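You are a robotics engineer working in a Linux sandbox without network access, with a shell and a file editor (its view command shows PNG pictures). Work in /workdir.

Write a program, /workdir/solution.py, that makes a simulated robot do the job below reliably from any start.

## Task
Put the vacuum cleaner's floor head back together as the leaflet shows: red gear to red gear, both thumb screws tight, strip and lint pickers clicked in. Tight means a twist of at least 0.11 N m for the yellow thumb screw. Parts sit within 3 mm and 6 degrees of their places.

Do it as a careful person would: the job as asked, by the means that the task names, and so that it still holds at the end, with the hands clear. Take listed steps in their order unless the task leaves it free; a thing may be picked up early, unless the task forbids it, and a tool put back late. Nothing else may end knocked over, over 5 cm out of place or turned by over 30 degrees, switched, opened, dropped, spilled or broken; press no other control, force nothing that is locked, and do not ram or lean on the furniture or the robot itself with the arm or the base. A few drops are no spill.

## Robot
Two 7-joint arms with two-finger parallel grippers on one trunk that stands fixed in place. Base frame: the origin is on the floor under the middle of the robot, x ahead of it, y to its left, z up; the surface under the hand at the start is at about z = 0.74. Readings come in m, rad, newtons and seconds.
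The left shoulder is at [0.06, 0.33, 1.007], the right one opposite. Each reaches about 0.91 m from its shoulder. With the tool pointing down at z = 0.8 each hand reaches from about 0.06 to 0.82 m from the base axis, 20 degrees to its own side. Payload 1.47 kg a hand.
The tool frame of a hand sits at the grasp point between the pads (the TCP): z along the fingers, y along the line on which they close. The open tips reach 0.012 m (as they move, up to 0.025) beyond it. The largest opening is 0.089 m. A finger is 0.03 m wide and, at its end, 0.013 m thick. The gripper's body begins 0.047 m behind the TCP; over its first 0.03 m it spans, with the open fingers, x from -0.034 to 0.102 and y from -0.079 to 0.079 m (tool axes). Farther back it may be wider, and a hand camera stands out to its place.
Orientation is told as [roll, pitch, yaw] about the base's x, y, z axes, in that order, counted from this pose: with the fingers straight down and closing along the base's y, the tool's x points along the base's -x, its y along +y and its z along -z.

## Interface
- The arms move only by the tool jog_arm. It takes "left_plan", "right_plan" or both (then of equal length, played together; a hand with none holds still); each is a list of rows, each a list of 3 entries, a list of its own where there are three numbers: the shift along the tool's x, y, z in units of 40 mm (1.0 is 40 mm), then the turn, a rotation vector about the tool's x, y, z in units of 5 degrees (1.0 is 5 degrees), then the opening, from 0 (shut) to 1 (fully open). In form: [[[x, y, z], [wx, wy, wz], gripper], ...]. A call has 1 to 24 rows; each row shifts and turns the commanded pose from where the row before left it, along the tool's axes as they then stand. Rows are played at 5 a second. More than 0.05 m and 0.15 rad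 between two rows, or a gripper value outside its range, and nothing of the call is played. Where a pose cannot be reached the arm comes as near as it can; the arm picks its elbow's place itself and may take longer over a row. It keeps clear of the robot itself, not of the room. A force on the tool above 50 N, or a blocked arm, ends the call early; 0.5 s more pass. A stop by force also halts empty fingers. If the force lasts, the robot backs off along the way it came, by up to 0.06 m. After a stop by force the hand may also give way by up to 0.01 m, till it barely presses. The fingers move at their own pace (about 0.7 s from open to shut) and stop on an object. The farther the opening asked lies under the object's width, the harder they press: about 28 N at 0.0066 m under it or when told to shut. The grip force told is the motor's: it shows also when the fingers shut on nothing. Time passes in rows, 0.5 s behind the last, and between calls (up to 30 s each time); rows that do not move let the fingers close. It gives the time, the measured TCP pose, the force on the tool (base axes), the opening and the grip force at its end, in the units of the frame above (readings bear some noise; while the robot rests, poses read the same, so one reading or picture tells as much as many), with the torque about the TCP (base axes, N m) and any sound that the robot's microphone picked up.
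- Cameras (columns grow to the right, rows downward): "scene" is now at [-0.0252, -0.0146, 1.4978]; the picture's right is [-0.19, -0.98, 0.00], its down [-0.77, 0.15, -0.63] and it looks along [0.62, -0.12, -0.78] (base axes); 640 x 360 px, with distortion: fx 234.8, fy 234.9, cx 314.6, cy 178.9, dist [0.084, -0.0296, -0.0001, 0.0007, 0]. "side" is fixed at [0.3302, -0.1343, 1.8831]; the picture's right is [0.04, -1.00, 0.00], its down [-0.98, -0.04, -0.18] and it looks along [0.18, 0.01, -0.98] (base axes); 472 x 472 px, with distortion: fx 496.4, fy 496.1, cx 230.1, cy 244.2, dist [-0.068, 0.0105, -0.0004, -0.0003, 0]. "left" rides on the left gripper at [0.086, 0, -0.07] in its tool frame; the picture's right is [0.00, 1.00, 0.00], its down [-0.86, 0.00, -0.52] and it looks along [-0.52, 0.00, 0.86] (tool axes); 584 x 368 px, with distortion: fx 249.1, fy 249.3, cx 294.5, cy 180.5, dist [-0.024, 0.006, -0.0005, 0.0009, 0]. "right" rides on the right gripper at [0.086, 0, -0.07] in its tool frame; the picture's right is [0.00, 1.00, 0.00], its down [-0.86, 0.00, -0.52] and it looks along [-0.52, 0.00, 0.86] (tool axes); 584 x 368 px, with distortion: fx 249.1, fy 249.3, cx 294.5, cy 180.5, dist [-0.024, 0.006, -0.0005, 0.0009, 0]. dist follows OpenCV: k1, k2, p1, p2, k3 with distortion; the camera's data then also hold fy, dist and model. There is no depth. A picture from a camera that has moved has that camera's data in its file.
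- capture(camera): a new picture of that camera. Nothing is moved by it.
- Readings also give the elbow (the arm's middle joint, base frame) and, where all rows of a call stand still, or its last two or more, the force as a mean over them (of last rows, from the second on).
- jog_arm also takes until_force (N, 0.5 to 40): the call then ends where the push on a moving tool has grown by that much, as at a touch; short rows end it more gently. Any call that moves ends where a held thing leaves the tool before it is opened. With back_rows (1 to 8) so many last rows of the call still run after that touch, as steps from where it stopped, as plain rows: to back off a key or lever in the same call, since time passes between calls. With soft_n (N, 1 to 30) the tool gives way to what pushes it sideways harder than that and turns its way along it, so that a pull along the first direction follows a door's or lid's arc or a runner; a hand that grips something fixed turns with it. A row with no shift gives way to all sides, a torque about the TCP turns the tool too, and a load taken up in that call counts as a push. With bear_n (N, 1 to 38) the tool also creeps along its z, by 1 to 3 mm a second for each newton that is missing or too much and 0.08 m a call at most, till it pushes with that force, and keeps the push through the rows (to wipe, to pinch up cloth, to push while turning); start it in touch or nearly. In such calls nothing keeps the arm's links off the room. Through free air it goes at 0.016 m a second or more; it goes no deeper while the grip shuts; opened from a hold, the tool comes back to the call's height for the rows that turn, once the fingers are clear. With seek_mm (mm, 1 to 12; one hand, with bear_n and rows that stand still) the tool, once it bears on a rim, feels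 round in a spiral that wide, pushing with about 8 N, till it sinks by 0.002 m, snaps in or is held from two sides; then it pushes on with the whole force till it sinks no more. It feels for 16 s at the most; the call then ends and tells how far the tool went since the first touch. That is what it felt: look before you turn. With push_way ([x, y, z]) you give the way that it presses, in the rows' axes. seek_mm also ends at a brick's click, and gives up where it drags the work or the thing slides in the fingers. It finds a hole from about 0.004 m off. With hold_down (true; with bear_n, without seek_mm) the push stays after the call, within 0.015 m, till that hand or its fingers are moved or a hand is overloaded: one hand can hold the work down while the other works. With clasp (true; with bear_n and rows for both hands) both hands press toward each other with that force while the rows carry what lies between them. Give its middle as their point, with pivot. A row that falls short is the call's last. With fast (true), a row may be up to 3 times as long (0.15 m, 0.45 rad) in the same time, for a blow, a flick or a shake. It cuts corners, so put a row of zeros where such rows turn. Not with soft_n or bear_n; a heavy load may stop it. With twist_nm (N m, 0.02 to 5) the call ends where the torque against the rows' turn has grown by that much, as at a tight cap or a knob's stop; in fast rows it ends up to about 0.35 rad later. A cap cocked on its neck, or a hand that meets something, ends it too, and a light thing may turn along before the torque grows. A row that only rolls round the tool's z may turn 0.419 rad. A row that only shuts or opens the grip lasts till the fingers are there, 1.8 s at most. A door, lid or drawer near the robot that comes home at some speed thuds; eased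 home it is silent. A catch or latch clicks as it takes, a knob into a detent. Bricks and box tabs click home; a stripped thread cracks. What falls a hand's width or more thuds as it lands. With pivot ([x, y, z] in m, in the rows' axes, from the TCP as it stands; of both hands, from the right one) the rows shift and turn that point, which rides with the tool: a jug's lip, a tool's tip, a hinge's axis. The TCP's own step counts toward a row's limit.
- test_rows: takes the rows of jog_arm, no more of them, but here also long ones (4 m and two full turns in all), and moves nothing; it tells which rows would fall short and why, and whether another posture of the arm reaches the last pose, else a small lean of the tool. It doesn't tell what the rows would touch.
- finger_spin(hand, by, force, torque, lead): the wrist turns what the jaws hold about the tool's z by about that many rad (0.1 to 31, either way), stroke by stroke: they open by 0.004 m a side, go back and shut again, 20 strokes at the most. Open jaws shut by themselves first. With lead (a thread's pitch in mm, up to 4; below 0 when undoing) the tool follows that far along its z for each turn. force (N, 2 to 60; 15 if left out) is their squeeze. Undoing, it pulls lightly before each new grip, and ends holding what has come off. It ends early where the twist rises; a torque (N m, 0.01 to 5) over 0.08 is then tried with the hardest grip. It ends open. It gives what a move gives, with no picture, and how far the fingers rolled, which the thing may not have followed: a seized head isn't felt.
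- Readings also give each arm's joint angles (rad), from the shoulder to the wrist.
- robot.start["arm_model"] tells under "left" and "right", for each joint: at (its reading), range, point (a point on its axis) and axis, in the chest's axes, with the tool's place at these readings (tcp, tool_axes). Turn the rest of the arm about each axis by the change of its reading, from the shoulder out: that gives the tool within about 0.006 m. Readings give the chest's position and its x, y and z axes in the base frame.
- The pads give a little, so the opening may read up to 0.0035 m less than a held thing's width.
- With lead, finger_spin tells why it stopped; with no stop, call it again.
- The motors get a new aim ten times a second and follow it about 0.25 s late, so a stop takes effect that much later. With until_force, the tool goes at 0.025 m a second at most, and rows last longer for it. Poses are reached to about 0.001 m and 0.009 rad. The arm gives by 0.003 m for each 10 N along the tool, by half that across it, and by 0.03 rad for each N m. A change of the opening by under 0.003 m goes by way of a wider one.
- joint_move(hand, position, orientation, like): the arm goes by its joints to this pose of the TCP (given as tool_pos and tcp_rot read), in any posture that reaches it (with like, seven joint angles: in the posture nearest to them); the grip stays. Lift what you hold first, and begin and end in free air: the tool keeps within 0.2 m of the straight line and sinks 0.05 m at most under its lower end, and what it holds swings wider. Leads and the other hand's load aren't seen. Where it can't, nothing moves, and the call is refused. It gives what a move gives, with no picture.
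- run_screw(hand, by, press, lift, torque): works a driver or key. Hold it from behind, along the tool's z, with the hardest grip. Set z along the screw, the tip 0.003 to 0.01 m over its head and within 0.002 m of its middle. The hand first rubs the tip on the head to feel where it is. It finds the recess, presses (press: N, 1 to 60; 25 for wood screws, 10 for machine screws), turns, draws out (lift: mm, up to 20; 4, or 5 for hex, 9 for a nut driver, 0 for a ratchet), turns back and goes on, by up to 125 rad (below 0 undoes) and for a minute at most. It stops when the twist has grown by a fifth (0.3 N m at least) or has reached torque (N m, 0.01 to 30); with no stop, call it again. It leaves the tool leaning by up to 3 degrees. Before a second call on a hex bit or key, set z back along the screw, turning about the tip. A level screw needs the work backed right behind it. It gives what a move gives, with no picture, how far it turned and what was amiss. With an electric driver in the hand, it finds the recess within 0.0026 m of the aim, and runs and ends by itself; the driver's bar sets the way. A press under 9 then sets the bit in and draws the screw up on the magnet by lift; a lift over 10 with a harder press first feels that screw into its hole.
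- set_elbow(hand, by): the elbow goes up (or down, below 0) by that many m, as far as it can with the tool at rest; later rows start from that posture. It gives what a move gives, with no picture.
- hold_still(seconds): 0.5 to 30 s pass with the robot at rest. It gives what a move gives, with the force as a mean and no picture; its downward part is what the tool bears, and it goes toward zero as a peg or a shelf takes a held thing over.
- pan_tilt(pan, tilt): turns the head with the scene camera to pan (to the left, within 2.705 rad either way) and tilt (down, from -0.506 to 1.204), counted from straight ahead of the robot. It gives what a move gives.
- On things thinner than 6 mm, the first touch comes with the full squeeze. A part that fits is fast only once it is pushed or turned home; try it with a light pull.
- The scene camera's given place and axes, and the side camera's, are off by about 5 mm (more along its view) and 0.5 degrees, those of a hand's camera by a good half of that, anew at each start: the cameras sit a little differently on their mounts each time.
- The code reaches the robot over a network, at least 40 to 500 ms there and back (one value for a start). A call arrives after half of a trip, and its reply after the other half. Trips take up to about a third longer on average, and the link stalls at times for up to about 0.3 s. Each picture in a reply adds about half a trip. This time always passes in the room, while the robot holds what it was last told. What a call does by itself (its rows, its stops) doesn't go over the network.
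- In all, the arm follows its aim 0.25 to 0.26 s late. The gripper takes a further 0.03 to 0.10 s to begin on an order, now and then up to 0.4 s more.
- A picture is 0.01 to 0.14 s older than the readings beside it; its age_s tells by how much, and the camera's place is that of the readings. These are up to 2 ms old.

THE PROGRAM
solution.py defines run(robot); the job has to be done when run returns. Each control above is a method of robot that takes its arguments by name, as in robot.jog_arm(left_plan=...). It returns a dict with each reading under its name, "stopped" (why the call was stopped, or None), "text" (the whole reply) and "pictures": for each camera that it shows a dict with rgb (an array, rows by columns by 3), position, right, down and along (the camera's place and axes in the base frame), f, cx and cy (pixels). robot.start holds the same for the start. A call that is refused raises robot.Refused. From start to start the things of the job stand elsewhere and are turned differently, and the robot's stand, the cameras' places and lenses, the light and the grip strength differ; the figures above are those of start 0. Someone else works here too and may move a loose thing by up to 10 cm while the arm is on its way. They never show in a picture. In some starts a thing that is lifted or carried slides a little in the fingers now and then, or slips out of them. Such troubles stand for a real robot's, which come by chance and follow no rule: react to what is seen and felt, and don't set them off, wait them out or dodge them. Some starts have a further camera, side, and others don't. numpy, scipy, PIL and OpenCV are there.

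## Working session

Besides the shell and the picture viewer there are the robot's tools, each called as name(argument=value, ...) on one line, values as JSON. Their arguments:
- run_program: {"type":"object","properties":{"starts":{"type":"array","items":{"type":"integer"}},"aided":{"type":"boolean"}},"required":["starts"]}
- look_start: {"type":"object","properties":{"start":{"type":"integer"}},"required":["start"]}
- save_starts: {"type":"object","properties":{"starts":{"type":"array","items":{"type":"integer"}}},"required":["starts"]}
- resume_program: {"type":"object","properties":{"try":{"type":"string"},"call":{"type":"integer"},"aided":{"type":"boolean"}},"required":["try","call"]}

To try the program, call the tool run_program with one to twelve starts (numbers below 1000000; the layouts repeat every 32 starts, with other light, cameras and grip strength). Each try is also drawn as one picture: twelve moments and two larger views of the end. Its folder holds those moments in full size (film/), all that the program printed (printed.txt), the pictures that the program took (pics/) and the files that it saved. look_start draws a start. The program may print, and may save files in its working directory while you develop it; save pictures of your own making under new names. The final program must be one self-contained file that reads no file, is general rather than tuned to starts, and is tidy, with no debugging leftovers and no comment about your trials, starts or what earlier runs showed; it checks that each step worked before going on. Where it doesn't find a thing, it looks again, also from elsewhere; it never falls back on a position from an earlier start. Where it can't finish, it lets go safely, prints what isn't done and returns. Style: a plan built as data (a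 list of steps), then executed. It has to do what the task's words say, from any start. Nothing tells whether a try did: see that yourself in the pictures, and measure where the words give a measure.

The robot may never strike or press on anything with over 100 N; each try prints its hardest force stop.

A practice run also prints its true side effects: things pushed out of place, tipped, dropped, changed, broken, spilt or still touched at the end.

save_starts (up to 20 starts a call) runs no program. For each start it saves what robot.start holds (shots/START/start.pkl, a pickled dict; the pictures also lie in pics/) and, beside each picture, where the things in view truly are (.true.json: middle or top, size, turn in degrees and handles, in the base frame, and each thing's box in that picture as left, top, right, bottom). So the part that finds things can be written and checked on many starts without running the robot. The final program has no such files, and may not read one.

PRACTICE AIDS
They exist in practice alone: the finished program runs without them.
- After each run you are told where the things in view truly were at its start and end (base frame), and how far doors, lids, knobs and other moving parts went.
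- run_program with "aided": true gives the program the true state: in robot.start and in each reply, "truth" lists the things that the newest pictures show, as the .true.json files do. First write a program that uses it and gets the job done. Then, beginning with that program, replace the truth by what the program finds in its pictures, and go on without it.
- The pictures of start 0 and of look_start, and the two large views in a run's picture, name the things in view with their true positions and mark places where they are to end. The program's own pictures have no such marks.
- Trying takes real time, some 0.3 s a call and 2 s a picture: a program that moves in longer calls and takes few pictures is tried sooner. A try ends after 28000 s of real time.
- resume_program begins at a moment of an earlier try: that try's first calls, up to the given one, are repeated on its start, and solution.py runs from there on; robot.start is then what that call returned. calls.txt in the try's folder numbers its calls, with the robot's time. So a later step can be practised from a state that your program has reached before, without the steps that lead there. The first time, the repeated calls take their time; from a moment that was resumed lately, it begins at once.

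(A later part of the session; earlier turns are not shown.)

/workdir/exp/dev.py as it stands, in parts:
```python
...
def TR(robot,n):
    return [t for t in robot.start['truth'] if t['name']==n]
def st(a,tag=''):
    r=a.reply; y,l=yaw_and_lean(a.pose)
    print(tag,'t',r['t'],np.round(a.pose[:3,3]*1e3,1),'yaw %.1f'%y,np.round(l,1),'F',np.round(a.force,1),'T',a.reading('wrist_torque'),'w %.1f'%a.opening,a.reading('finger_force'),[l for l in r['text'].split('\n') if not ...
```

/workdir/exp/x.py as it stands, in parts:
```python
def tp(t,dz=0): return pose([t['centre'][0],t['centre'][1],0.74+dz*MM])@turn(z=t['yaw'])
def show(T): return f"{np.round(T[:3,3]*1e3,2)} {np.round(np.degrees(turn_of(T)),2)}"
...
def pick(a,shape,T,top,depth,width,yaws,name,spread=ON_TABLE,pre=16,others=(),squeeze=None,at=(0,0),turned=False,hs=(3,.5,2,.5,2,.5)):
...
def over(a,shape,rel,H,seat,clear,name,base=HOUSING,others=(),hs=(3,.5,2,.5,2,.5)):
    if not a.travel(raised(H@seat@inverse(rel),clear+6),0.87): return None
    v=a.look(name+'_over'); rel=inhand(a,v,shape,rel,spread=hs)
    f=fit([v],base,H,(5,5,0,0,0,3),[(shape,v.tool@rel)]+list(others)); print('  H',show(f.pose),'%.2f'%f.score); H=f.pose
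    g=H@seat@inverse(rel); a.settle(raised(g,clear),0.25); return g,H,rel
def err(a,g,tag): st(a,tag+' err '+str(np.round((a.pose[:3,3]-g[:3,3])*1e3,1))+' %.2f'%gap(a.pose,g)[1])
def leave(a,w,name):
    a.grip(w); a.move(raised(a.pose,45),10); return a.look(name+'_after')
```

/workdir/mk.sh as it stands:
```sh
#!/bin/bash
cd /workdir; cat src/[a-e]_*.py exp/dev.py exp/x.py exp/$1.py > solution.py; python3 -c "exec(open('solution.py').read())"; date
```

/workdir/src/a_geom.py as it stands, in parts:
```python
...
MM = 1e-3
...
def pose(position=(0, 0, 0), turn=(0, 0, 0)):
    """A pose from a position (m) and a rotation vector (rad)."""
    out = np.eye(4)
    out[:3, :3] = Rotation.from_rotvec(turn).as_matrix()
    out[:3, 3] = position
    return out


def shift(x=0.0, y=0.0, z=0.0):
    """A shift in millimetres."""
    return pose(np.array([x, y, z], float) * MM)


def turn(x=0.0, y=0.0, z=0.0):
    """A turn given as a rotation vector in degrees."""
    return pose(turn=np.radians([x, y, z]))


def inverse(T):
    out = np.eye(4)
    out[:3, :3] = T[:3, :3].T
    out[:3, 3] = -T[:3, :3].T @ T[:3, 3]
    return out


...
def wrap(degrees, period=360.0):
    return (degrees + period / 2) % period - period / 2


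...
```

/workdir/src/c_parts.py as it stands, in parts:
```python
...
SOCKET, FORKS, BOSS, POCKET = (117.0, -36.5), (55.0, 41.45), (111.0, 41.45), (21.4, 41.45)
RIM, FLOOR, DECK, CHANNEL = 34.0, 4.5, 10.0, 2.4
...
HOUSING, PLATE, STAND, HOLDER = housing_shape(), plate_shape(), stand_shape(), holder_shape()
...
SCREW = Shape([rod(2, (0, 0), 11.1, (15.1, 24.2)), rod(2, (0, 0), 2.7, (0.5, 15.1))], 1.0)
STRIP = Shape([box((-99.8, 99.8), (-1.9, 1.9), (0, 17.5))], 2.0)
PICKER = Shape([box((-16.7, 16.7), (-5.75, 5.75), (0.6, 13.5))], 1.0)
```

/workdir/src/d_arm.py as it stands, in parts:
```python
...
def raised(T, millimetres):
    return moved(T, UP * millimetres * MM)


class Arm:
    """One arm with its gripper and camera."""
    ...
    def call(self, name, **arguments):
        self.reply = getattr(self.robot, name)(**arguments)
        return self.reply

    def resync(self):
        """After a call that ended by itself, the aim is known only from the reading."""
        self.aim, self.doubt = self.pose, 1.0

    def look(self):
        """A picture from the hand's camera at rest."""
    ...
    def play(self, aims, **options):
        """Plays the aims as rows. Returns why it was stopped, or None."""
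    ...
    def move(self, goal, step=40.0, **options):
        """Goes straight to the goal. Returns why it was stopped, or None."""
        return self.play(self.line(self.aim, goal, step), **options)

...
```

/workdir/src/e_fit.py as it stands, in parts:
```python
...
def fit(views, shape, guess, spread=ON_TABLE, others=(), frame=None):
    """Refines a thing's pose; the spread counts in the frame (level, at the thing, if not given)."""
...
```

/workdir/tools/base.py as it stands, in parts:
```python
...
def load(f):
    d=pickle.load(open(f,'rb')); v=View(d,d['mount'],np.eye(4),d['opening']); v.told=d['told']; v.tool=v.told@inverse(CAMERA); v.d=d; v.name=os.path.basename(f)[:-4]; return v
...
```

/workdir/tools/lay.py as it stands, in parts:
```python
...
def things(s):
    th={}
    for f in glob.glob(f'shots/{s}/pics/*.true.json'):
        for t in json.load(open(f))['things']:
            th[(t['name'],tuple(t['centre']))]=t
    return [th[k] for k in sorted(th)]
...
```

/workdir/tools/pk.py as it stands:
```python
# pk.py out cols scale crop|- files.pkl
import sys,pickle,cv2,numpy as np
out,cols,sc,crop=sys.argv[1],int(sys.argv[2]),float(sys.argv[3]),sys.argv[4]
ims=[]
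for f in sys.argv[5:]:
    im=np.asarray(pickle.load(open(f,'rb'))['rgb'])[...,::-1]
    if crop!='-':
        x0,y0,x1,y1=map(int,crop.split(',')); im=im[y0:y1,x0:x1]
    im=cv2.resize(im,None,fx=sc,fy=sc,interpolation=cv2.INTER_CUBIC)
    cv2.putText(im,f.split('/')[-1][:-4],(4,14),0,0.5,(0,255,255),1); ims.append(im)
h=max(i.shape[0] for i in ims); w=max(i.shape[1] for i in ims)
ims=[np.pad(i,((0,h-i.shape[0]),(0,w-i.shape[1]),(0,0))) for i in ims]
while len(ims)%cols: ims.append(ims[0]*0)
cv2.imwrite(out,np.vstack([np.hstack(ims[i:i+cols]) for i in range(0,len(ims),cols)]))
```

run_program(starts=[30], aided=true)

```text
start 30: the program ran to its end; ended at 320 s after 230 calls; force stops 0; side effects: vh screw0 is still touched; picture: runs/010_start30/film.png
truly, at the start (base frame, m): vacuum head housing middle [0.46, -0.203, 0.757], turned -88.0 degrees; brush roller middle [0.671, -0.185, 0.77], turned -89.0 degrees; sole plate middle [0.523, -0.539, 0.749], turned 78.0 degrees; white bearing block middle [0.335, 0.068, 0.755], turned -25.0 degrees; grey wheel middle [0.544, 0.109, 0.768], turned -59.0 degrees; white bearing block middle [0.415, 0.09, 0.755], turned -101.0 degrees; grey wheel middle [0.58, 0.049, 0.768], turned -59.0 degrees; rubber strip middle [0.619, -0.186, 0.754], turned -89.0 degrees; yellow thumb screw middle [0.373, 0.146, 0.752], turned -157.0 degrees; red lint picker middle [0.42, 0.029, 0.747], turned 84.0 degrees; yellow thumb screw middle [0.328, -0.151, 0.752], turned -94.0 degrees; red lint picker middle [0.45, 0.195, 0.747], turned 52.0 degrees; wheel holder middle [0.542, 0.066, 0.755], turned -59.0 degrees; roller stand middle [0.649, -0.186, 0.756], turned -89.0 degrees
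truly, at the end (base frame, m): vacuum head housing middle [0.46, -0.202, 0.757], turned -88.0 degrees; brush roller middle [0.396, -0.206, 0.768], turned -88.0 degrees; sole plate middle [0.432, -0.203, 0.776], turned -88.0 degrees; white bearing block middle [0.4, -0.322, 0.759], turned -88.0 degrees; grey wheel middle [0.475, -0.257, 0.77], turned -88.0 degrees; white bearing block middle [0.392, -0.088, 0.759], turned 92.0 degrees; grey wheel middle [0.472, -0.147, 0.77], turned -88.0 degrees; rubber strip middle [0.619, -0.186, 0.754], turned -89.0 degrees; yellow thumb screw middle [0.478, -0.313, 0.78], turned -164.0 degrees; red lint picker middle [0.42, 0.029, 0.747], turned 84.0 degrees; yellow thumb screw middle [0.328, -0.151, 0.752], turned -94.0 degrees; red lint picker middle [0.45, 0.195, 0.747], turned 52.0 degrees; roller stand middle [0.649, -0.186, 0.756], turned -89.0 degrees; leaflet middle [0.856, -0.309, 0.873], turned -98.0 degrees; wheel holder middle [0.541, 0.065, 0.755], turned -59.0 degrees
0.3 -0.3  9.3] 0.26 t 270.4 [ 478.6 -312.7  813.4] yaw -87.9 [ 0.2 -0. ] F [-0.4  0.2  0.3] T [-0.01, 0.04, 0.0] w 22.2 28.1 ["stopped in row 7 (right hand): the force on the tool changed by as much as was asked; the commanded pose now lies on the row's line, as far along as the tool got"]
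t: 290.4
left_tool_pos: [0.3008, 0.4504, 0.952]
left_tcp_rot: [0.002, -0.005, 0.345]
left_force: [-0.2, 0.0, -0.1]
left_mean force: [-0.03, -0.02, -0.14]
left_wrist_torque: [-0.03, 0.04, 0.04]
left_grip_width: 0.0888
left_finger_force: 0.0
left_joint angles: [0.232, -0.866, -0.579, 2.67, -0.454, 1.274, -2.827]
left_elbow: [-0.1228, 0.4011, 1.2296]
right_tool_pos: [0.4779, -0.3128, 0.8136]
right_tcp_rot: [-0.006, 0.002, 1.595]
right_force: [-0.2, 0.1, 0.4]
right_mean force: [0.15, -0.02, 0.08]
right_wrist_torque: [-0.03, -0.02, 0.02]
right_grip_width: 0.0327
right_finger_force: 0.0
right_joint angles: [0.236, 0.094, -0.194, 2.429, 0.028, 0.614, 1.567]
right_elbow: [0.1395, -0.3194, 1.2956]
chest position: [-0.0001, 0.0001, 1.0071]
chest axes: [[1.0, 0.0, 0.0], [0.0, 1.0, 0.0], [0.0, 0.0, 1.0]]
head pan, tilt: [-0.115, 0.962]
fingers rolled: 6.301
strokes: 3
 spun err [-0.4 -0.4  9.5] 179.23 t 290.4 [ 477.9 -312.8  813.6] yaw 91.4 [-0.3  0.1] F [ 0.2 -0.   0.1] T [-0.03, -0.02, 0.02] w 32.7 0.0 ['fingers rolled: 6.301', 'strokes: 3']
  placed [-1.15 -0.62  6.07] [0. 0. 0.] 0.7541117542482506
t: 318.4
left_tool_pos: [0.3008, 0.4504, 0.952]
left_tcp_rot: [0.002, -0.005, 0.345]
left_force: [-0.7, -0.8, 0.2]
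left_mean force: [0.01, -0.08, 0.1]
left_wrist_torque: [0.0, -0.02, -0.02]
left_grip_width: 0.0888
left_finger_force: 0.0
left_joint angles: [0.232, -0.866, -0.579, 2.67, -0.454, 1.274, -2.827]
left_elbow: [-0.1228, 0.4011, 1.2296]
right_tool_pos: [0.4773, -0.3137, 0.8126]
right_tcp_rot: [-0.009, -0.002, 1.574]
right_force: [-0.3, -0.2, -0.4]
right_mean force: [0.02, -0.03, -0.09]
right_wrist_torque: [0.02, 0.0, 0.04]
right_grip_width: 0.0326
right_finger_force: 0.1
right_joint angles: [0.183, 0.093, -0.145, 2.436, 0.026, 0.606, 1.587]
right_elbow: [0.1406, -0.3248, 1.2939]
chest position: [-0.0001, 0.0001, 1.0071]
chest axes: [[1.0, 0.0, 0.0], [0.0, 1.0, 0.0], [0.0, 0.0, 1.0]]
head pan, tilt: [-0.115, 0.962]
fingers rolled: 6.301
strokes: 3
 spun err [-1.  -1.3  8.5] 178.03 t 318.4 [ 477.3 -313.7  812.6] yaw 90.2 [-0.5 -0.1] F [ 0.  -0.  -0.1] T [0.02, 0.0, 0.04] w 32.6 0.1 ['fingers rolled: 6.301', 'strokes: 3']
  placed [-0.86 -0.8   5.36] [0. 0. 0.] 0.7412758949743213
```

```bash
cd /workdir && sed 's/\["stopped in row.*//' runs/010_start30/printed.txt | grep -v '^left_\|^right_\|^chest\|^head' | cut -c1-700; tail -22 runs/010_start30/calls.txt; cd runs/010_start30;  python3 ../../tools/pk.py ../../view/a.png 3 1 - R_pre.pkl R_over.pkl S_pre.pkl S_over.pkl S_after.pkl Y0_over.pkl Y_in.pkl Y_spun0.pkl Y_spun1.pkl
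```

```text
mount [ 1.31 -1.44  1.76] [-0.11 -0.41 -0.13] H [ 432.07 -203.81  740.45] [  0.     0.   -87.88] 0.7749664142349502
B0 found [335.17  67.58 740.  ] [  0.     0.   -25.47] 0.72
 down t 35.0 [333.   68.8 785.9] yaw -25.4 [0.1 0.2] F [-0.5  0.4  0.1] T [0.0, 0.04, -0.01] w 40.6 0.1 
 shut t 36.2 [333.   68.7 785.9] yaw -25.4 [0.1 0.2] F [ 0. -0.  0.] T [-0.01, -0.02, 0.02] w 23.7 28.0 
 up t 37.5 [332.7  69.  814.6] yaw -25.5 [-0.2 -0. ] F [ 0.2 -0.4  0.4] T [0.01, 0.0, 0.02] w 23.7 28.1 
  inhand change [-1.02  0.35  0.73] [ 0.17  0.49 -0.21] score 0.76
  inhand change [ 0.55 -0.23 -0.55] [-0.19  0.3   0.02] score 0.72
  H [ 432.05 -203.96  740.45] [  0.    0.  -87.8] 0.67
 hover err [ 0.1 -0.2 15.1] 0.08 t 46.5 [ 400.  -319.3  806.1] yaw -87.9 [ 0.2 -0.6] F [ 0.   0.  -0.4] T [0.02, 0.02, -0.05] w 23.7 28.0 
 pushed err [0.4 0.5 9.1] 0.08 t 48.4 [ 400.3 -318.6  800.1] yaw -87.9 [ 0.2 -0.6] F [ 0.  -0.7  0.6] T [-0.01, 0.0, -0.01] w 23.7 28.4 
  placed [-1.05 -0.1   1.31] [ 0.48 -0.15 -1.08] 0.7427049274099721
B1 found [415.12  88.99 740.  ] [  -0.     -0.   -101.25] 0.78
 down t 67.6 [415.7  92.3 785.2] yaw -101.1 [-0.1  0.2] F [-0.1  0.2  0.2] T [0.0, 0.03, -0.03] w 39.9 0.1 
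 shut t 68.9 [415.7  92.4 785.4] yaw -101.1 [-0.1  0.2] F [0.2 0.2 0.4] T [0.04, 0.04, 0.01] w 24.2 28.2 
 up t 70.4 [416.8  91.3 816. ] yaw -101.1 [-0.1  0.2] F [-0.1  0.4 -0.5] T [0.01, 0.01, 0.01] w 24.2 28.5 
  inhand change [-0.91 -0.06  1.18] [-0.32  0.08  0.25] score 0.72
  inhand change [-0.36  0.06  0.28] [ 0.11  0.69 -0.13] score 0.73
  H [ 431.58 -203.75  740.45] [  0.     0.   -87.96] 0.75
 hover err [-0.2  0.1 14.9] 0.18 t 85.9 [390.9 -93.  806.7] yaw 92.4 [-0.4 -0.4] F [ 0.5 -0.4  0.7] T [0.01, 0.0, 0.0] w 24.2 27.7 
 pushed err [-0.3  0.3  7. ] 0.12 t 87.9 [390.8 -92.8 798.8] yaw 92.4 [-0.4 -0.5] F [ 0.   0.5 -0.1] T [0.03, 0.01, 0.03] w 24.2 27.5 
  placed [-1.3   0.27  1.35] [-0.05 -1.25  0.39] 0.7578348727748069
R found [ 671.07 -185.1   770.38] [  0.     0.   -88.67] 0.70
 down t 109.1 [ 670.2 -143.8  790.7] yaw -88.7 [-0.1 -0.2] F [-0.1  0.6  0.1] T [-0.01, 0.02, -0.02] w 42.1 0.0 
 shut t 110.5 [ 670.7 -143.8  790.8] yaw -88.7 [ 0.  -0.2] F [ 0.4 -0.1  0.8] T [0.0, 0.0, 0.03] w 29.5 28.1 
 up t 111.7 [ 671.2 -143.3  820. ] yaw -88.7 [-0.1 -0.1] F [ 1.1  0.9 -1.5] T [0.04, 0.02, 0.01] w 29.5 28.0 
  inhand change [0.04 0.4  0.68] [-0.    0.23  0.08] score 0.66
  inhand change [ 0.35  0.09 -2.73] [-0.   -1.12 -0.18] score 0.61
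  H [ 432.08 -204.88  740.45] [  0.     0.   -87.72] 0.69
 hover err [ 0.2  0.  12.4] 0.11 t 120.5 [ 394.3 -165.7  799.7] yaw -87.8 [-0.   0.8] F [ 0.   0.5 -1.1] T [0.07, 0.03, 0.01] w 29.5 27.9 
 pushed err [ 0.1 -0.7  1.6] 0.75 t 123.0 [ 394.2 -166.4  788.9] yaw -87.8 [ 0.2 -0. ] F [0.6 0.6 1. ] T [-0.22, -0.01, -0.01] w 29.5 27.9 
  placed [ 1.08 -0.16 -0.57] [-0.2   0.01 -0.48] 0.5582376313066095
W0 found [544.34 108.77 768.  ] [  0.     0.   -59.38] 0.54
 down t 140.3 [544.3 108.7 801.8] yaw 30.7 [ 0.1 -0. ] F [-0.3 -0.5  0.1] T [0.02, 0.0, -0.01] w 25.8 0.1 
 shut t 141.6 [544.5 108.6 802.5] yaw 30.2 [ 0.2 -0.1] F [0.1 0.3 1. ] T [0.01, -0.04, 0.02] w 14.2 28.5 
 up t 143.1 [543.6 108.7 832.5] yaw 30.2 [ 0.2 -0.1] F [-0.9  0.1  0.1] T [-0.01, -0.02, 0.0] w 14.2 27.8 
  inhand change [-0.14  0.06  0.52] [-0.17  0.    0.29] score 0.70
  inhand change [ 0.3  -0.03 -0.29] [-0.01  0.    0.21] score 0.64
  H [ 432.15 -204.38  740.45] [  0.     0.   -87.73] 0.75
 hover err [ 0.2  0.1 27. ] 0.35 t 150.6 [ 476.2 -257.8  832.4] yaw 2.1 [ 0.2 -0.2] F [-0.3  0.2  0.3] T [-0.01, -0.02, -0.04] w 14.2 28.2 
 pushed err [-0.1  1.2 13.4] 0.35 t 153.1 [ 475.9 -256.7  818.8] yaw 2.1 [ 0.2 -0.2] F [-0.8  0.2 -0.3] T [-0.01, 0.02, 0.01] w 14.2 28.3 
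  placed [ 0.61 -0.71  0.86] [ 0.04 -0.   -0.18] 0.5906362146659081
W1 found [581.42  49.27 768.  ] [  0.    0.  -58.7] 0.60
 down t 170.7 [581.8  50.  801.9] yaw 31.4 [-0.1  0.1] F [-0.1 -0.1  1.2] T [0.01, -0.04, -0.01] w 25.8 0.0 
 shut t 171.8 [581.8  50.  802.4] yaw 31.4 [-0.1 -0. ] F [ 0.  -0.1  0.9] T [-0.03, 0.01, 0.0] w 14.1 27.8 
 up t 173.1 [581.2  48.  830.7] yaw 31.4 [-0.1  0.2] F [ 0.6 -0.3 -0.5] T [0.04, -0.01, 0.02] w 14.1 27.7 
  inhand change [1.48 0.52 0.4 ] [-0.03  0.    0.11] score 0.65
  inhand change [ 0.02  0.05 -0.07] [-0.03  0.    0.09] score 0.61
  H [ 431.63 -204.75  740.45] [  0.     0.   -87.66] 0.67
 hover err [ 0.8 -0.3 26.5] 0.26 t 184.1 [ 473.8 -148.4  831.9] yaw 2.5 [-0.2  0.2] F [-0.6  0.  -0.8] T [0.03, -0.02, -0.01] w 14.1 27.3 
 pushed err [ 1.1  1.1 -0.7] 0.26 t 188.1 [ 474.1 -147.   804.7] yaw 2.5 [-0.2  0.2] F [ 0.1 -0.4  0.6] T [-0.03, -0.02, -0.01] w 14.1 27.7 
  placed [-1.14 -0.    1.33] [ 0.06 -0.    0.07] 0.6400481490909542
S found [ 522.96 -538.5   740.  ] [ 0.    0.   78.37] 0.64
 down t 212.2 [ 511.1 -581.5  775.7] yaw 78.2 [-0.  -0.2] F [0.  0.7 0.5] T [0.03, 0.01, 0.0] w 23.1 0.0 
 shut t 213.3 [ 511.  -581.5  775.6] yaw 78.2 [-0.  -0.2] F [ 0.1 -0.2 -0.2] T [-0.04, -0.01, -0.03] w 11.5 27.9 
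 up t 214.6 [ 512.3 -582.8  805.2] yaw 78.2 [-0.  -0.2] F [-0.2 -0.1 -0.6] T [-0.02, 0.0, -0.04] w 11.5 27.6 
  inhand change [ 0.26  0.71 -0.91] [-0.1  -0.14  0.11] score 0.71
  inhand change [-0.01  0.08 -0.14] [ 0.21 -0.17  0.07] score 0.76
  H [ 431.78 -204.63  740.45] [  0.     0.   -87.62] 0.81
 hover err [-0.5 -0.4 21.4] 0.34 t 230.5 [ 431.7 -160.8  823.4] yaw -87.8 [-0.1 -0.1] F [-0.5  0.8 -0.6] T [0.04, 0.0, 0.0] w 11.5 27.9 
 pushed err [1.  0.4 0.3] 0.29 t 234.2 [ 433.2 -160.   802.3] yaw -87.7 [-0.  -0.2] F [-0.2  0.4 -0.3] T [0.09, 0.02, -0.01] w 11.5 27.7 
  placed [-0.55  1.19  0.36] [-0.07 -0.04 -0.32] 0.7246244628944924
H [[0.04156179189978085, 0.9991359354232437, 0.0, 0.4317750139036122], [-0.9991359354232436, 0.04156179189978084, 0.0, -0.20463145797276086], [0.0, 0.0, 1.0000000000000002, 0.7404466641315245], [0.0, 0.0, 0.0, 1.0]] mount [[0.9999718021464484, 0.002328516922423491, -0.0071395322624132635, 0.0013108249249245986], [-0.002315225052461561, 0.9999955724753009, 0.001869428455835638, -0.001444770737471054], [0.0071438536477525065, -0.0018528461180090186, 0.99997276578731, 0.0017646299988843368], [0.0, 0.0, 0.0, 1.0]]
Y0 found [373.46 145.54 740.  ] [  0.   0. -90.] 0.73
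 down t 255.4 [372.8 146.1 781.3] yaw -89.9 [0.1 0.2] F [-0.6 -0.5 -0.3] T [0.01, -0.03, -0.02] w 35.8 0.1 
 shut t 256.7 [372.9 146.1 781.2] yaw -89.9 [0.1 0.2] F [ 0.   0.1 -0.2] T [0.0, -0.04, -0.02] w 22.2 27.6 
 up t 258.1 [373.1 146.3 811.9] yaw -89.9 [0.1 0.2] F [-0.2 -0.1  0.1] T [-0.03, 0.0, -0.04] w 22.2 27.8 
  inhand change [-0.66 -0.36  0.6 ] [-0. -0. -0.] score 0.74
  inhand change [ 0.07  0.03 -0.11] [-0. -0. -0.] score 0.75
  H [ 433.15 -204.13  767.45] [  0.     0.   -87.95] 0.77
 hover err [ 0.1 -0.2 18.8] 0.47 t 268.2 [ 478.4 -312.6  822.9] yaw -87.4 [ 0.1 -0. ] F [-0.1 -0.1  0.5] T [0.0, -0.01, 0.04] w 22.2 27.9 
 pushed err [ 0.3 -0.3  9.3] 0.26 t 270.4 [ 478.6 -312.7  813.4] yaw -87.9 [ 0.2 -0. ] F [-0.4  0.2  0.3] T [-0.01, 0.04, 0.0] w 22.2 28.1 
t: 290.4
fingers rolled: 6.301
strokes: 3
 spun err [-0.4 -0.4  9.5] 179.23 t 290.4 [ 477.9 -312.8  813.6] yaw 91.4 [-0.3  0.1] F [ 0.2 -0.   0.1] T [-0.03, -0.02, 0.02] w 32.7 0.0 ['fingers rolled: 6.301', 'strokes: 3']
  placed [-1.15 -0.62  6.07] [0. 0. 0.] 0.7541117542482506
t: 318.4
fingers rolled: 6.301
strokes: 3
 spun err [-1.  -1.3  8.5] 178.03 t 318.4 [ 477.3 -313.7  812.6] yaw 90.2 [-0.5 -0.1] F [ 0.  -0.  -0.1] T [0.02, 0.0, 0.04] w 32.6 0.1 ['fingers rolled: 6.301', 'strokes: 3']
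  placed [-0.86 -0.8   5.36] [0. 0. 0.] 0.7412758949743213
209 254.5 s jog_arm
210 255.4 s jog_arm
211 256.7 s jog_arm
212 258.1 s jog_arm
213 259.2 s jog_arm
214 259.6 s capture
215 259.9 s test_rows
216 264.0 s jog_arm
217 265.1 s jog_arm
218 265.3 s capture
219 266.4 s jog_arm
220 267.3 s jog_arm
221 268.2 s jog_arm
222 270.4 s jog_arm
223 271.5 s jog_arm
224 271.7 s capture
225 290.4 s finger_spin
226 291.6 s jog_arm
227 291.8 s capture
228 318.4 s finger_spin
229 319.7 s jog_arm
230 319.9 s capture
```

View /workdir/view/a.png

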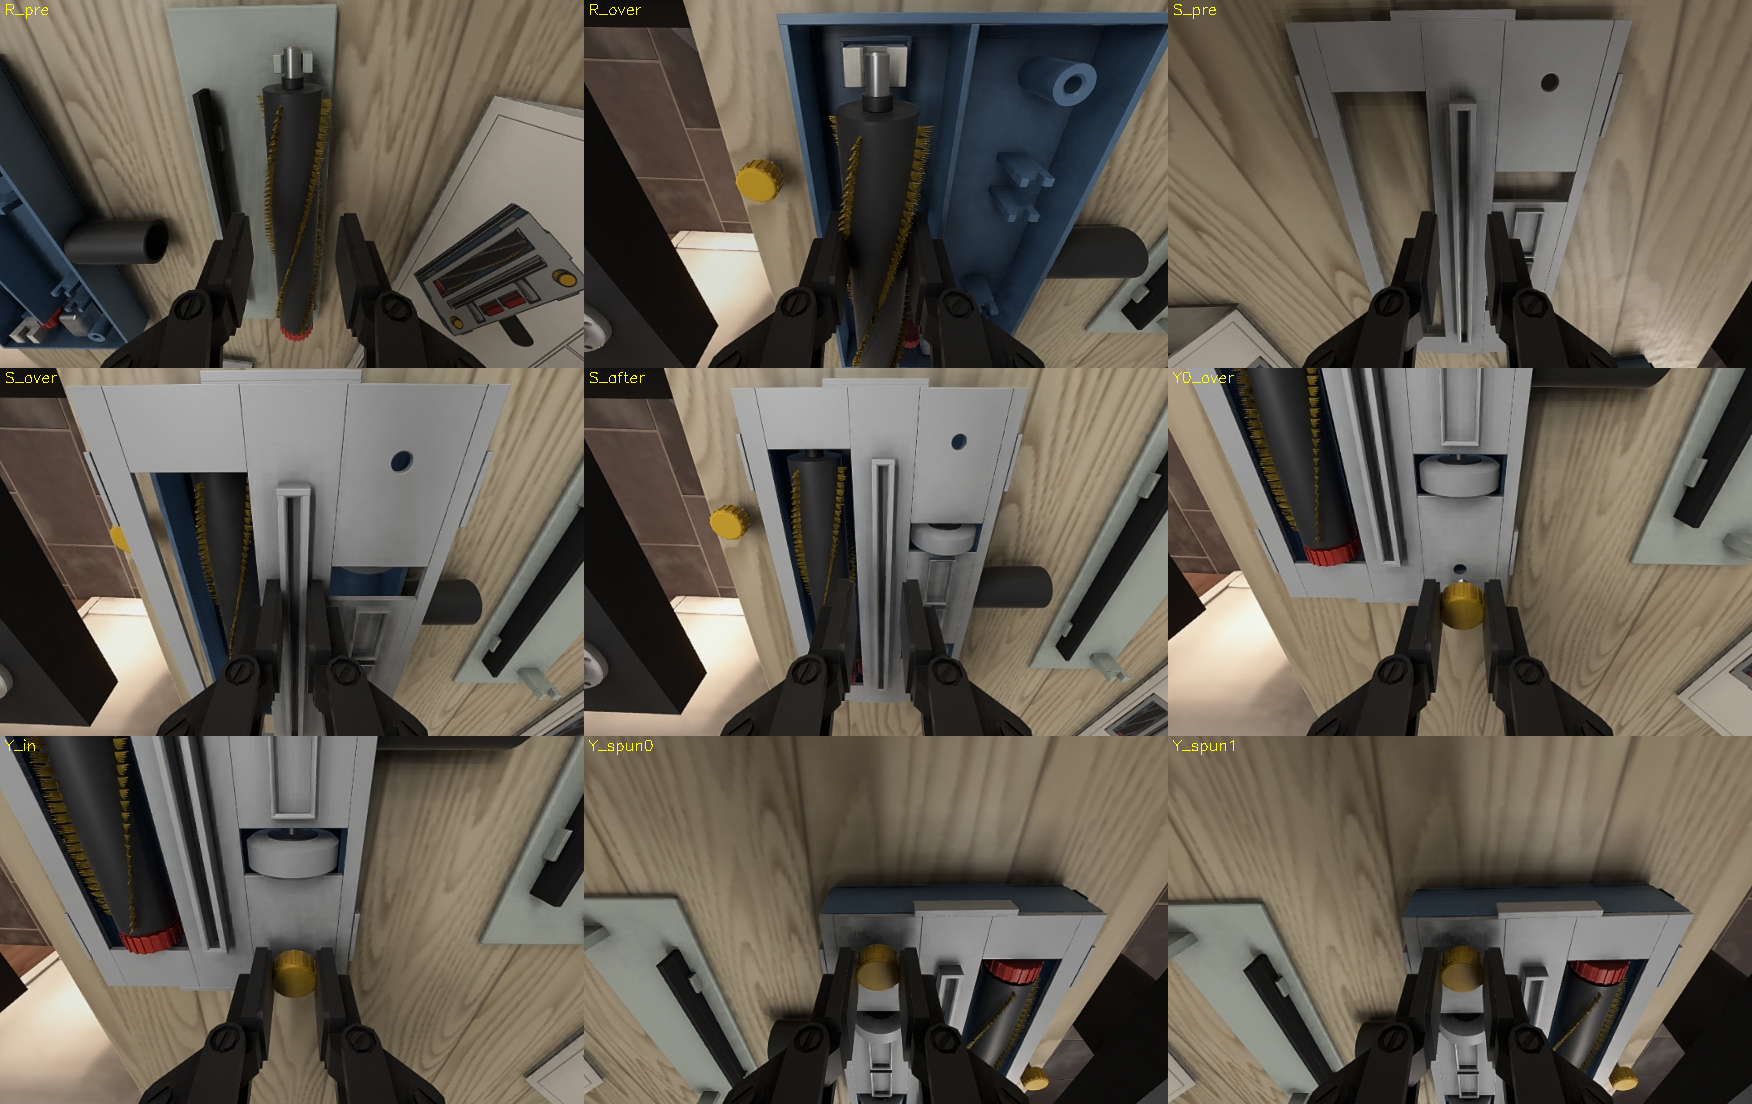

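```bash
cd /workdir
python3 - <<'E'
import pickle
s=pickle.load(open('shots/30/start.pkl','rb'))
print(s.keys())
import sys; sys.path.insert(0,'tools'); import lay
open('exp/s30.txt','w').write('AM='+repr(s['arm_model'])+'\nTRUTH='+repr([{k:t[k] for k in('name','centre','yaw')} for t in lay.things(30)])+'\n')
E
cat > exp/res30.txt <<'E'
def resume(robot):
    print([k for k in robot.start])
    robot.start.setdefault('arm_model',AM); robot.start['truth']=TRUTH
    a=Arm(robot,'right')
    a.mount=np.array([[0.9999718021464484, 0.002328516922423491, -0.0071395322624132635, 0.0013108249249245986], [-0.002315225052461561, 0.9999955724753009, 0.001869428455835638, -0.001444770737471054], [0.0071438536477525065, -0.0018528461180090186, 0.99997276578731, 0.0017646299988843368], [0.0, 0.0, 0.0, 1.0]])
    return a
E
cat exp/s30.txt exp/res30.txt > exp/e7.py; cat >> exp/e7.py <<'E'
def extra(r): return [l for l in r['text'].split('\n') if not l.startswith(('left_','right_','chest','head pan'))]
def run(robot):
    a=resume(robot)
    P=pose(np.array([433.15,-204.13,767.45])*MM)@turn(z=-87.95)
    seat=shift(BOSS[0],BOSS[1],DECK-15)
    for i in range(4):
        r=a.call('finger_spin',hand='right',by=15,force=15,torque=0.14,lead=1.0); a.resync(); print(extra(r)); st(a,' spun')
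        v=a.look(f'Y_spun{i}'); f=fit([v],SCREW,P@seat,(2,2,10,0,0,0)); print('  placed',show(inverse(P@seat)@f.pose),f.score)
        if r['fingers rolled']<14.5: break
    a.move(raised(a.pose,45),10)
    t=TR(robot,'rubber strip')[0]
    rel,yaw=pick(a,STRIP,tp(t,5),17.8,8,4,(0,),'T',(8,8,1,0,0,3),pre=12,at=(-25,0))
    seat=shift(0,CHANNEL,DECK)
    g,P,rel=over(a,STRIP,rel,P,seat,12,'T',PLATE); err(a,g,' hover')
    a.move(raised(g,-2),2,until_force=4); err(a,g,' pushed'); a.look('T_in')
    for F in (8,14,20):
        a.play([a.aim]*5,bear_n=F); err(a,g,f' bear {F}')
    a.move(raised(a.pose,1),2); err(a,g,' eased')
    v=leave(a,10,'T'); f=fit([v],STRIP,P@seat,(3,2,5,0,2,1),[(PLATE,P)]); print('  placed',show(inverse(P@seat)@f.pose),f.score)
    for k,t in enumerate(TR(robot,'red lint picker')):
        rel,yaw=pick(a,PICKER,tp(t),13.7,7,12,sorted((0,180),key=lambda y:abs(wrap(t['yaw']+y+90))),f'P{k}',turned=True)
        s=(1,-1)[k]
        seat=shift(s*POCKET[0],POCKET[1],DECK)@turn(z=(0 if s<0 else 180))
        g,P,rel=over(a,PICKER,rel,P,seat,8,f'P{k}',PLATE); err(a,g,' hover')
        a.move(raised(g,-2),2,until_force=4); err(a,g,' pushed'); a.look(f'P{k}_in')
        for F in (8,14,20):
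            a.play([a.aim]*5,bear_n=F); err(a,g,f' bear {F}')
        a.move(raised(a.pose,1),2); err(a,g,' eased')
        v=leave(a,18,f'P{k}'); f=fit([v],PICKER,P@seat,(2,2,4,2,2,2),[(PLATE,P)]); print('  placed',show(inverse(P@seat)@f.pose),f.score)
E
./mk.sh e7
```

```text
dict_keys(['stopped', 'text', 't', 'left_tool_pos', 'left_tcp_rot', 'left_force', 'left_wrist_torque', 'left_grip_width', 'left_finger_force', 'left_joint angles', 'left_elbow', 'right_tool_pos', 'right_tcp_rot', 'right_force', 'right_wrist_torque', 'right_grip_width', 'right_finger_force', 'right_joint angles', 'right_elbow', 'chest position', 'chest axes', 'head pan, tilt', 'pictures', 'arm_model'])
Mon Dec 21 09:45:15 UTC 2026
```

resume_program(try="010_start30", call=229, aided=true)

```text
start 30: the program ran to its end; ended at 432 s after 121 calls; force stops 0; side effects: none; picture: runs/011_start30/film.png
truly, at the start (base frame, m): vacuum head housing middle [0.46, -0.203, 0.757], turned -88.0 degrees; brush roller middle [0.671, -0.185, 0.77], turned -89.0 degrees; sole plate middle [0.523, -0.539, 0.749], turned 78.0 degrees; white bearing block middle [0.335, 0.068, 0.755], turned -25.0 degrees; grey wheel middle [0.544, 0.109, 0.768], turned -59.0 degrees; white bearing block middle [0.415, 0.09, 0.755], turned -101.0 degrees; grey wheel middle [0.58, 0.049, 0.768], turned -59.0 degrees; rubber strip middle [0.619, -0.186, 0.754], turned -89.0 degrees; yellow thumb screw middle [0.373, 0.146, 0.752], turned -157.0 degrees; red lint picker middle [0.42, 0.029, 0.747], turned 84.0 degrees; yellow thumb screw middle [0.328, -0.151, 0.752], turned -94.0 degrees; red lint picker middle [0.45, 0.195, 0.747], turned 52.0 degrees; wheel holder middle [0.542, 0.066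, 0.755], turned -59.0 degrees; roller stand middle [0.649, -0.186, 0.756], turned -89.0 degrees
truly, at the end (base frame, m): vacuum head housing middle [0.471, -0.202, 0.757], turned -88.0 degrees; brush roller middle [0.406, -0.205, 0.772], turned -88.0 degrees; sole plate middle [0.523, -0.539, 0.749], turned 78.0 degrees; white bearing block middle [0.409, -0.321, 0.759], turned -88.0 degrees; grey wheel middle [0.485, -0.256, 0.77], turned -88.0 degrees; white bearing block middle [0.402, -0.087, 0.759], turned 92.0 degrees; grey wheel middle [0.482, -0.147, 0.77], turned -88.0 degrees; rubber strip middle [0.447, -0.206, 0.765], turned -88.0 degrees; yellow thumb screw middle [0.477, -0.32, 0.774], turned 170.0 degrees; red lint picker middle [0.447, 0.111, 0.747], turned 82.0 degrees; yellow thumb screw middle [0.328, -0.151, 0.752], turned -94.0 degrees; red lint picker middle [0.486, -0.18, 0.751], turned 90.0 degrees; roller stand middle [0.649, -0.186, 0.756], turned -89.0 degrees; wheel holder middle [0.541, 0.065, 0.755], turned -59.0 degrees; leaflet middle [0.856, -0.309, 0.873], turned -98.0 degrees
.13 -0.02] [-0.01  0.33 -0.03] score 0.26
  H [ 438.78 -207.53  767.45] [  0.     0.   -89.47] 0.35
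 hover err [0.5 0.2 7. ] 0.17 t 369.8 [ 481.3 -226.9  816.2] yaw 90.3 [ 0.3 -0.1] F [-0.2  0.4 -0.3] T [0.04, 0.01, 0.0] w 0.2 22.6 
 pushed err [-0.1 -0.6 -2. ] 0.22 t 371.5 [ 480.7 -227.7  807.2] yaw 90.3 [ 0.4 -0.1] F [ 0.5 -1.1 -0.1] T [0.03, 0.01, -0.03] w 0.2 23.2 
 bear 8 err [ -0.2  -0.5 -18.4] 0.22 t 374.6 [ 480.6 -227.6  790.8] yaw 90.3 [ 0.4 -0.1] F [ 0.3 -0.1  0. ] T [0.01, -0.01, 0.0] w 0.2 22.8 
 bear 14 err [  0.8  -0.2 -41.1] 0.08 t 376.3 [ 481.6 -227.3  768.1] yaw 90.2 [ 0.2 -0. ] F [-1.6 -0.7  5.3] T [-0.06, 0.1, -0.01] w 0.2 22.0 
 bear 20 err [  0.8  -0.2 -41.1] 0.08 t 377.9 [ 481.6 -227.3  768.1] yaw 90.2 [ 0.2 -0. ] F [-7.6 -2.6 19.9] T [-0.07, 0.19, 0.03] w 0.2 21.9 
 eased err [  1.8   0.  -40.9] 0.20 t 378.8 [ 482.6 -227.1  768.3] yaw 90.2 [ 0.1 -0. ] F [-5.4 -1.4 16.8] T [-0.11, 0.09, 0.01] w 0.2 22.1 
  placed [0.25 0.72 3.86] [-0.14 -0.06 -1.77] 0.28513118377024627
P1 found [450.17 195.02 740.  ] [  -0.     -0.   -128.57] 0.80
 down t 401.2 [450.5 194.9 771.4] yaw -128.5 [0.1 0.1] F [ 0.   0.9 -0.1] T [-0.03, -0.01, -0.01] w 28.3 0.1 
 shut t 402.4 [450.5 194.9 771.3] yaw -128.5 [0.1 0.1] F [ 0.  -0.1  0.4] T [-0.03, 0.01, -0.02] w 11.8 27.4 
 up t 403.9 [450.3 196.  802.4] yaw -128.5 [0.1 0.2] F [-0.7  0.8  0.1] T [-0.01, 0.02, -0.02] w 11.8 27.7 
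  inhand change [-1.99  0.48  2.01] [ 0.02 -0.62 -0.05] score 0.82
  inhand change [0.83 0.01 0.14] [ 0.02 -1.96 -0.12] score 0.75
  H [ 443.13 -203.37  767.45] [  0.     0.   -89.68] 0.32
 hover err [ 0.  -0.4  7.9] 0.29 t 417.7 [ 484.3 -181.8  818.8] yaw -89.9 [0.3 2.5] F [-0.3 -0.4  0.8] T [-0.01, 0.05, 0.0] w 11.8 27.8 
 pushed err [-1.1 -0.3 -1.7] 0.29 t 419.3 [ 483.2 -181.7  809.2] yaw -89.9 [0.3 2.5] F [ 0.1 -0.5 -1.1] T [0.0, -0.01, -0.01] w 11.8 28.5 
 bear 8 err [ -1.3   0.  -18.7] 0.29 t 422.4 [ 483.  -181.4  792.2] yaw -89.9 [0.3 2.5] F [ 0.3 -0.2 -0. ] T [-0.03, -0.01, 0.02] w 11.8 28.0 
 bear 14 err [ -0.1   0.9 -35.5] 0.82 t 424.1 [ 484.2 -180.5  775.4] yaw -90.0 [0.5 2. ] F [-2.2 -1.   7.2] T [-0.29, 0.14, -0.06] w 11.8 28.1 
 bear 20 err [  0.3   1.  -35.7] 0.91 t 425.8 [ 484.6 -180.4  775.2] yaw -90.0 [0.7 2. ] F [-6.6 -2.3 19.3] T [-0.31, 0.09, -0.05] w 11.8 27.6 
 eased err [  0.2   0.9 -35.6] 0.67 t 426.6 [ 484.5 -180.5  775.3] yaw -89.9 [0.6 2.2] F [-3.5 -2.2 15.9] T [-0.29, 0.04, -0.02] w 11.8 28.5 
  placed [-0.87  0.23 -2.47] [0.31 0.18 0.43] 0.1980289010029156
```

```bash
cd /workdir && sed 's/\["stopped in row.*//' runs/011_start30/printed.txt | cut -c1-300 | head -40; head -20 runs/011_start30/calls.txt; grep -n "" runs/011_start30/calls.txt | tail -3
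```

```text
['stopped', 'text', 't', 'left_tool_pos', 'left_tcp_rot', 'left_force', 'left_mean force', 'left_wrist_torque', 'left_grip_width', 'left_finger_force', 'left_joint angles', 'left_elbow', 'right_tool_pos', 'right_tcp_rot', 'right_force', 'right_mean force', 'right_wrist_torque', 'right_grip_width', '
['t: 291.4', 'fingers rolled: 0.0', 'strokes: 0', 'stopped: the jaws are shut, and hold nothing']
 spun t 291.4 [ 477.9 -310.5  819.5] yaw 90.9 [-0.3 -0. ] F [0.2 0.1 0.1] T [0.02, 0.0, -0.01] w 0.0 23.0 ['fingers rolled: 0.0', 'strokes: 0', 'stopped: the jaws are shut, and hold nothing']
  placed [-0.45 -0.68  8.73] [0. 0. 0.] 0.4589079051248325
T found [ 619.14 -186.34  745.35] [  0.     0.   -88.76] 0.90
 down t 310.3 [ 618.7 -161.   779.3] yaw -88.8 [-0.1 -0. ] F [ 0.6 -0.4 -0.2] T [0.04, -0.02, 0.0] w 16.0 0.2 
 shut t 311.6 [ 618.4 -161.1  779.2] yaw -88.8 [ 0.4 -0.1] F [ 0.1 -0.3  0. ] T [0.01, -0.05, -0.01] w 3.8 26.1 
 up t 313.1 [ 618.3 -161.2  810.1] yaw -88.8 [ 0.1 -0. ] F [-0.3  0.9 -0.3] T [0.0, 0.01, -0.01] w 3.8 25.5 
  inhand change [-0.23  0.14 -0.1 ] [-0.24  0.42  0.07] score 0.77
  inhand change [ 0.52 -0.05 -0.25] [0.08 1.42 0.05] score 0.75
  H [ 434.11 -207.3   767.45] [  0.     0.   -87.71] 0.22
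 hover err [-0.3  0.5 12.6] 0.31 t 324.1 [ 435.  -181.2  823.6] yaw -87.7 [ 0.2 -1.7] F [0.5 0.4 0.4] T [-0.03, -0.03, -0.01] w 3.8 25.7 
 pushed err [-0.2  0.3 -1.4] 0.32 t 326.4 [ 435.1 -181.4  809.6] yaw -87.7 [ 0.1 -1.7] F [ 0.4  0.2 -1.2] T [0.05, 0.02, 0.02] w 3.8 25.7 
 bear 8 err [  0.1   0.7 -12.1] 0.37 t 329.4 [ 435.4 -181.   798.9] yaw -87.5 [ 0.5 -1.8] F [-1.8 -0.8  4.5] T [0.12, 0.18, 0.05] w 3.8 25.6 
 bear 14 err [  0.1   0.6 -12.2] 0.46 t 331.1 [ 435.4 -181.1  798.8] yaw -87.4 [ 0.5 -1.7] F [-5.6 -1.7 13.5] T [0.13, 0.2, 0.11] w 3.8 25.4 
 bear 20 err [  2.2   1.2 -12.2] 0.69 t 332.8 [ 437.5 -180.5  798.8] yaw -87.5 [ 0.8 -1.6] F [-6.  -1.8 18.7] T [0.21, 0.25, 0.06] w 3.8 25.5 
 eased err [  2.3   0.9 -12.2] 0.90 t 333.7 [ 437.6 -180.8  798.8] yaw -87.4 [ 0.9 -1.4] F [-4.5 -1.8 15.9] T [0.19, 0.18, 0.03] w 3.8 26.0 
  placed [  0.52   2.46 -10.68] [-0.16  0.01  0.36] 0.7259569589217532
P0 found [409.97  30.79 740.  ] [ -0.    -0.   -90.01] 0.21
 down t 352.0 [408.9  30.4 771.8] yaw -90.2 [ 0.1 -0.1] F [-0.3 -0.4 -0.4] T [0.0, 0.0, -0.02] w 28.1 0.0 
 shut t 353.1 [408.9  30.3 771.8] yaw -90.2 [0.2 0.4] F [ 0.1  0.4 -0. ] T [0.0, 0.0, -0.03] w 0.2 22.9 
 up t 354.6 [409.9  29.9 801.5] yaw -90.2 [0.2 0.4] F [-0.2  0.3  0.2] T [0.0, 0.01, -0.01] w 0.2 23.3 
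  inhand change [ 1.01 -0.53 -0.08] [ 0.04  0.08 -0.14] score 0.34
  inhand change [ 0.05 -0.13 -0.02] [-0.01  0.33 -0.03] score 0.26
  H [ 438.78 -207.53  767.45] [  0.     0.   -89.47] 0.35
 hover err [0.5 0.2 7. ] 0.17 t 369.8 [ 481.3 -226.9  816.2] yaw 90.3 [ 0.3 -0.1] F [-0.2  0.4 -0.3] T [0.04, 0.01, 0.0] w 0.2 22.6 
 pushed err [-0.1 -0.6 -2. ] 0.22 t 371.5 [ 480.7 -227.7  807.2] yaw 90.3 [ 0.4 -0.1] F [ 0.5 -1.1 -0.1] T [0.03, 0.01, -0.03] w 0.2 23.2 
 bear 8 err [ -0.2  -0.5 -18.4] 0.22 t 374.6 [ 480.6 -227.6  790.8] yaw 90.3 [ 0.4 -0.1] F [ 0.3 -0.1  0. ] T [0.01, -0.01, 0.0] w 0.2 22.8 
 bear 14 err [  0.8  -0.2 -41.1] 0.08 t 376.3 [ 481.6 -227.3  768.1] yaw 90.2 [ 0.2 -0. ] F [-1.6 -0.7  5.3] T [-0.06, 0.1, -0.01] w 0.2 22.0 
 bear 20 err [  0.8  -0.2 -41.1] 0.08 t 377.9 [ 481.6 -227.3  768.1] yaw 90.2 [ 0.2 -0. ] F [-7.6 -2.6 19.9] T [-0.07, 0.19, 0.03] w 0.2 21.9 
 eased err [  1.8   0.  -40.9] 0.20 t 378.8 [ 482.6 -227.1  768.3] yaw 90.2 [ 0.1 -0. ] F [-5.4 -1.4 16.8] T [-0.11, 0.09, 0.01] w 0.2 22.1 
  placed [0.25 0.72 3.86] [-0.14 -0.06 -1.77] 0.28513118377024627
P1 found [450.17 195.02 740.  ] [  -0.     -0.   -128.57] 0.80
 down t 401.2 [450.5 194.9 771.4] yaw -128.5 [0.1 0.1] F [ 0.   0.9 -0.1] T [-0.03, -0.01, -0.01] w 28.3 0.1 
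 shut t 402.4 [450.5 194.9 771.3] yaw -128.5 [0.1 0.1] F [ 0.  -0.1  0.4] T [-0.03, 0.01, -0.02] w 11.8 27.4 
 up t 403.9 [450.3 196.  802.4] yaw -128.5 [0.1 0.2] F [-0.7  0.8  0.1] T [-0.01, 0.02, -0.02] w 11.8 27.7 
  inhand change [-1.99  0.48  2.01] [ 0.02 -0.62 -0.05] score 0.82
  inhand change [0.83 0.01 0.14] [ 0.02 -1.96 -0.12] score 0.75
  H [ 443.13 -203.37  767.45] [  0.     0.   -89.68] 0.32
 hover err [ 0.  -0.4  7.9] 0.29 t 417.7 [ 484.3 -181.8  818.8] yaw -89.9 [0.3 2.5] F [-0.3 -0.4  0.8] T [-0.01, 0.05, 0.0] w 11.8 27.8 
1 0.2 s test_rows
2 2.8 s jog_arm
3 3.0 s test_rows
4 5.2 s jog_arm
5 6.2 s jog_arm
6 6.4 s capture
7 6.7 s test_rows
8 10.0 s jog_arm
9 11.0 s jog_arm
10 11.1 s capture
11 11.4 s test_rows
12 15.3 s jog_arm
13 16.4 s jog_arm
14 16.5 s capture
15 17.9 s test_rows
16 23.6 s jog_arm
17 25.1 s jog_arm
18 26.2 s jog_arm
19 26.4 s capture
20 27.7 s jog_arm
348:348 430.2 s jog_arm
349:349 431.3 s jog_arm
350:350 431.5 s capture
```

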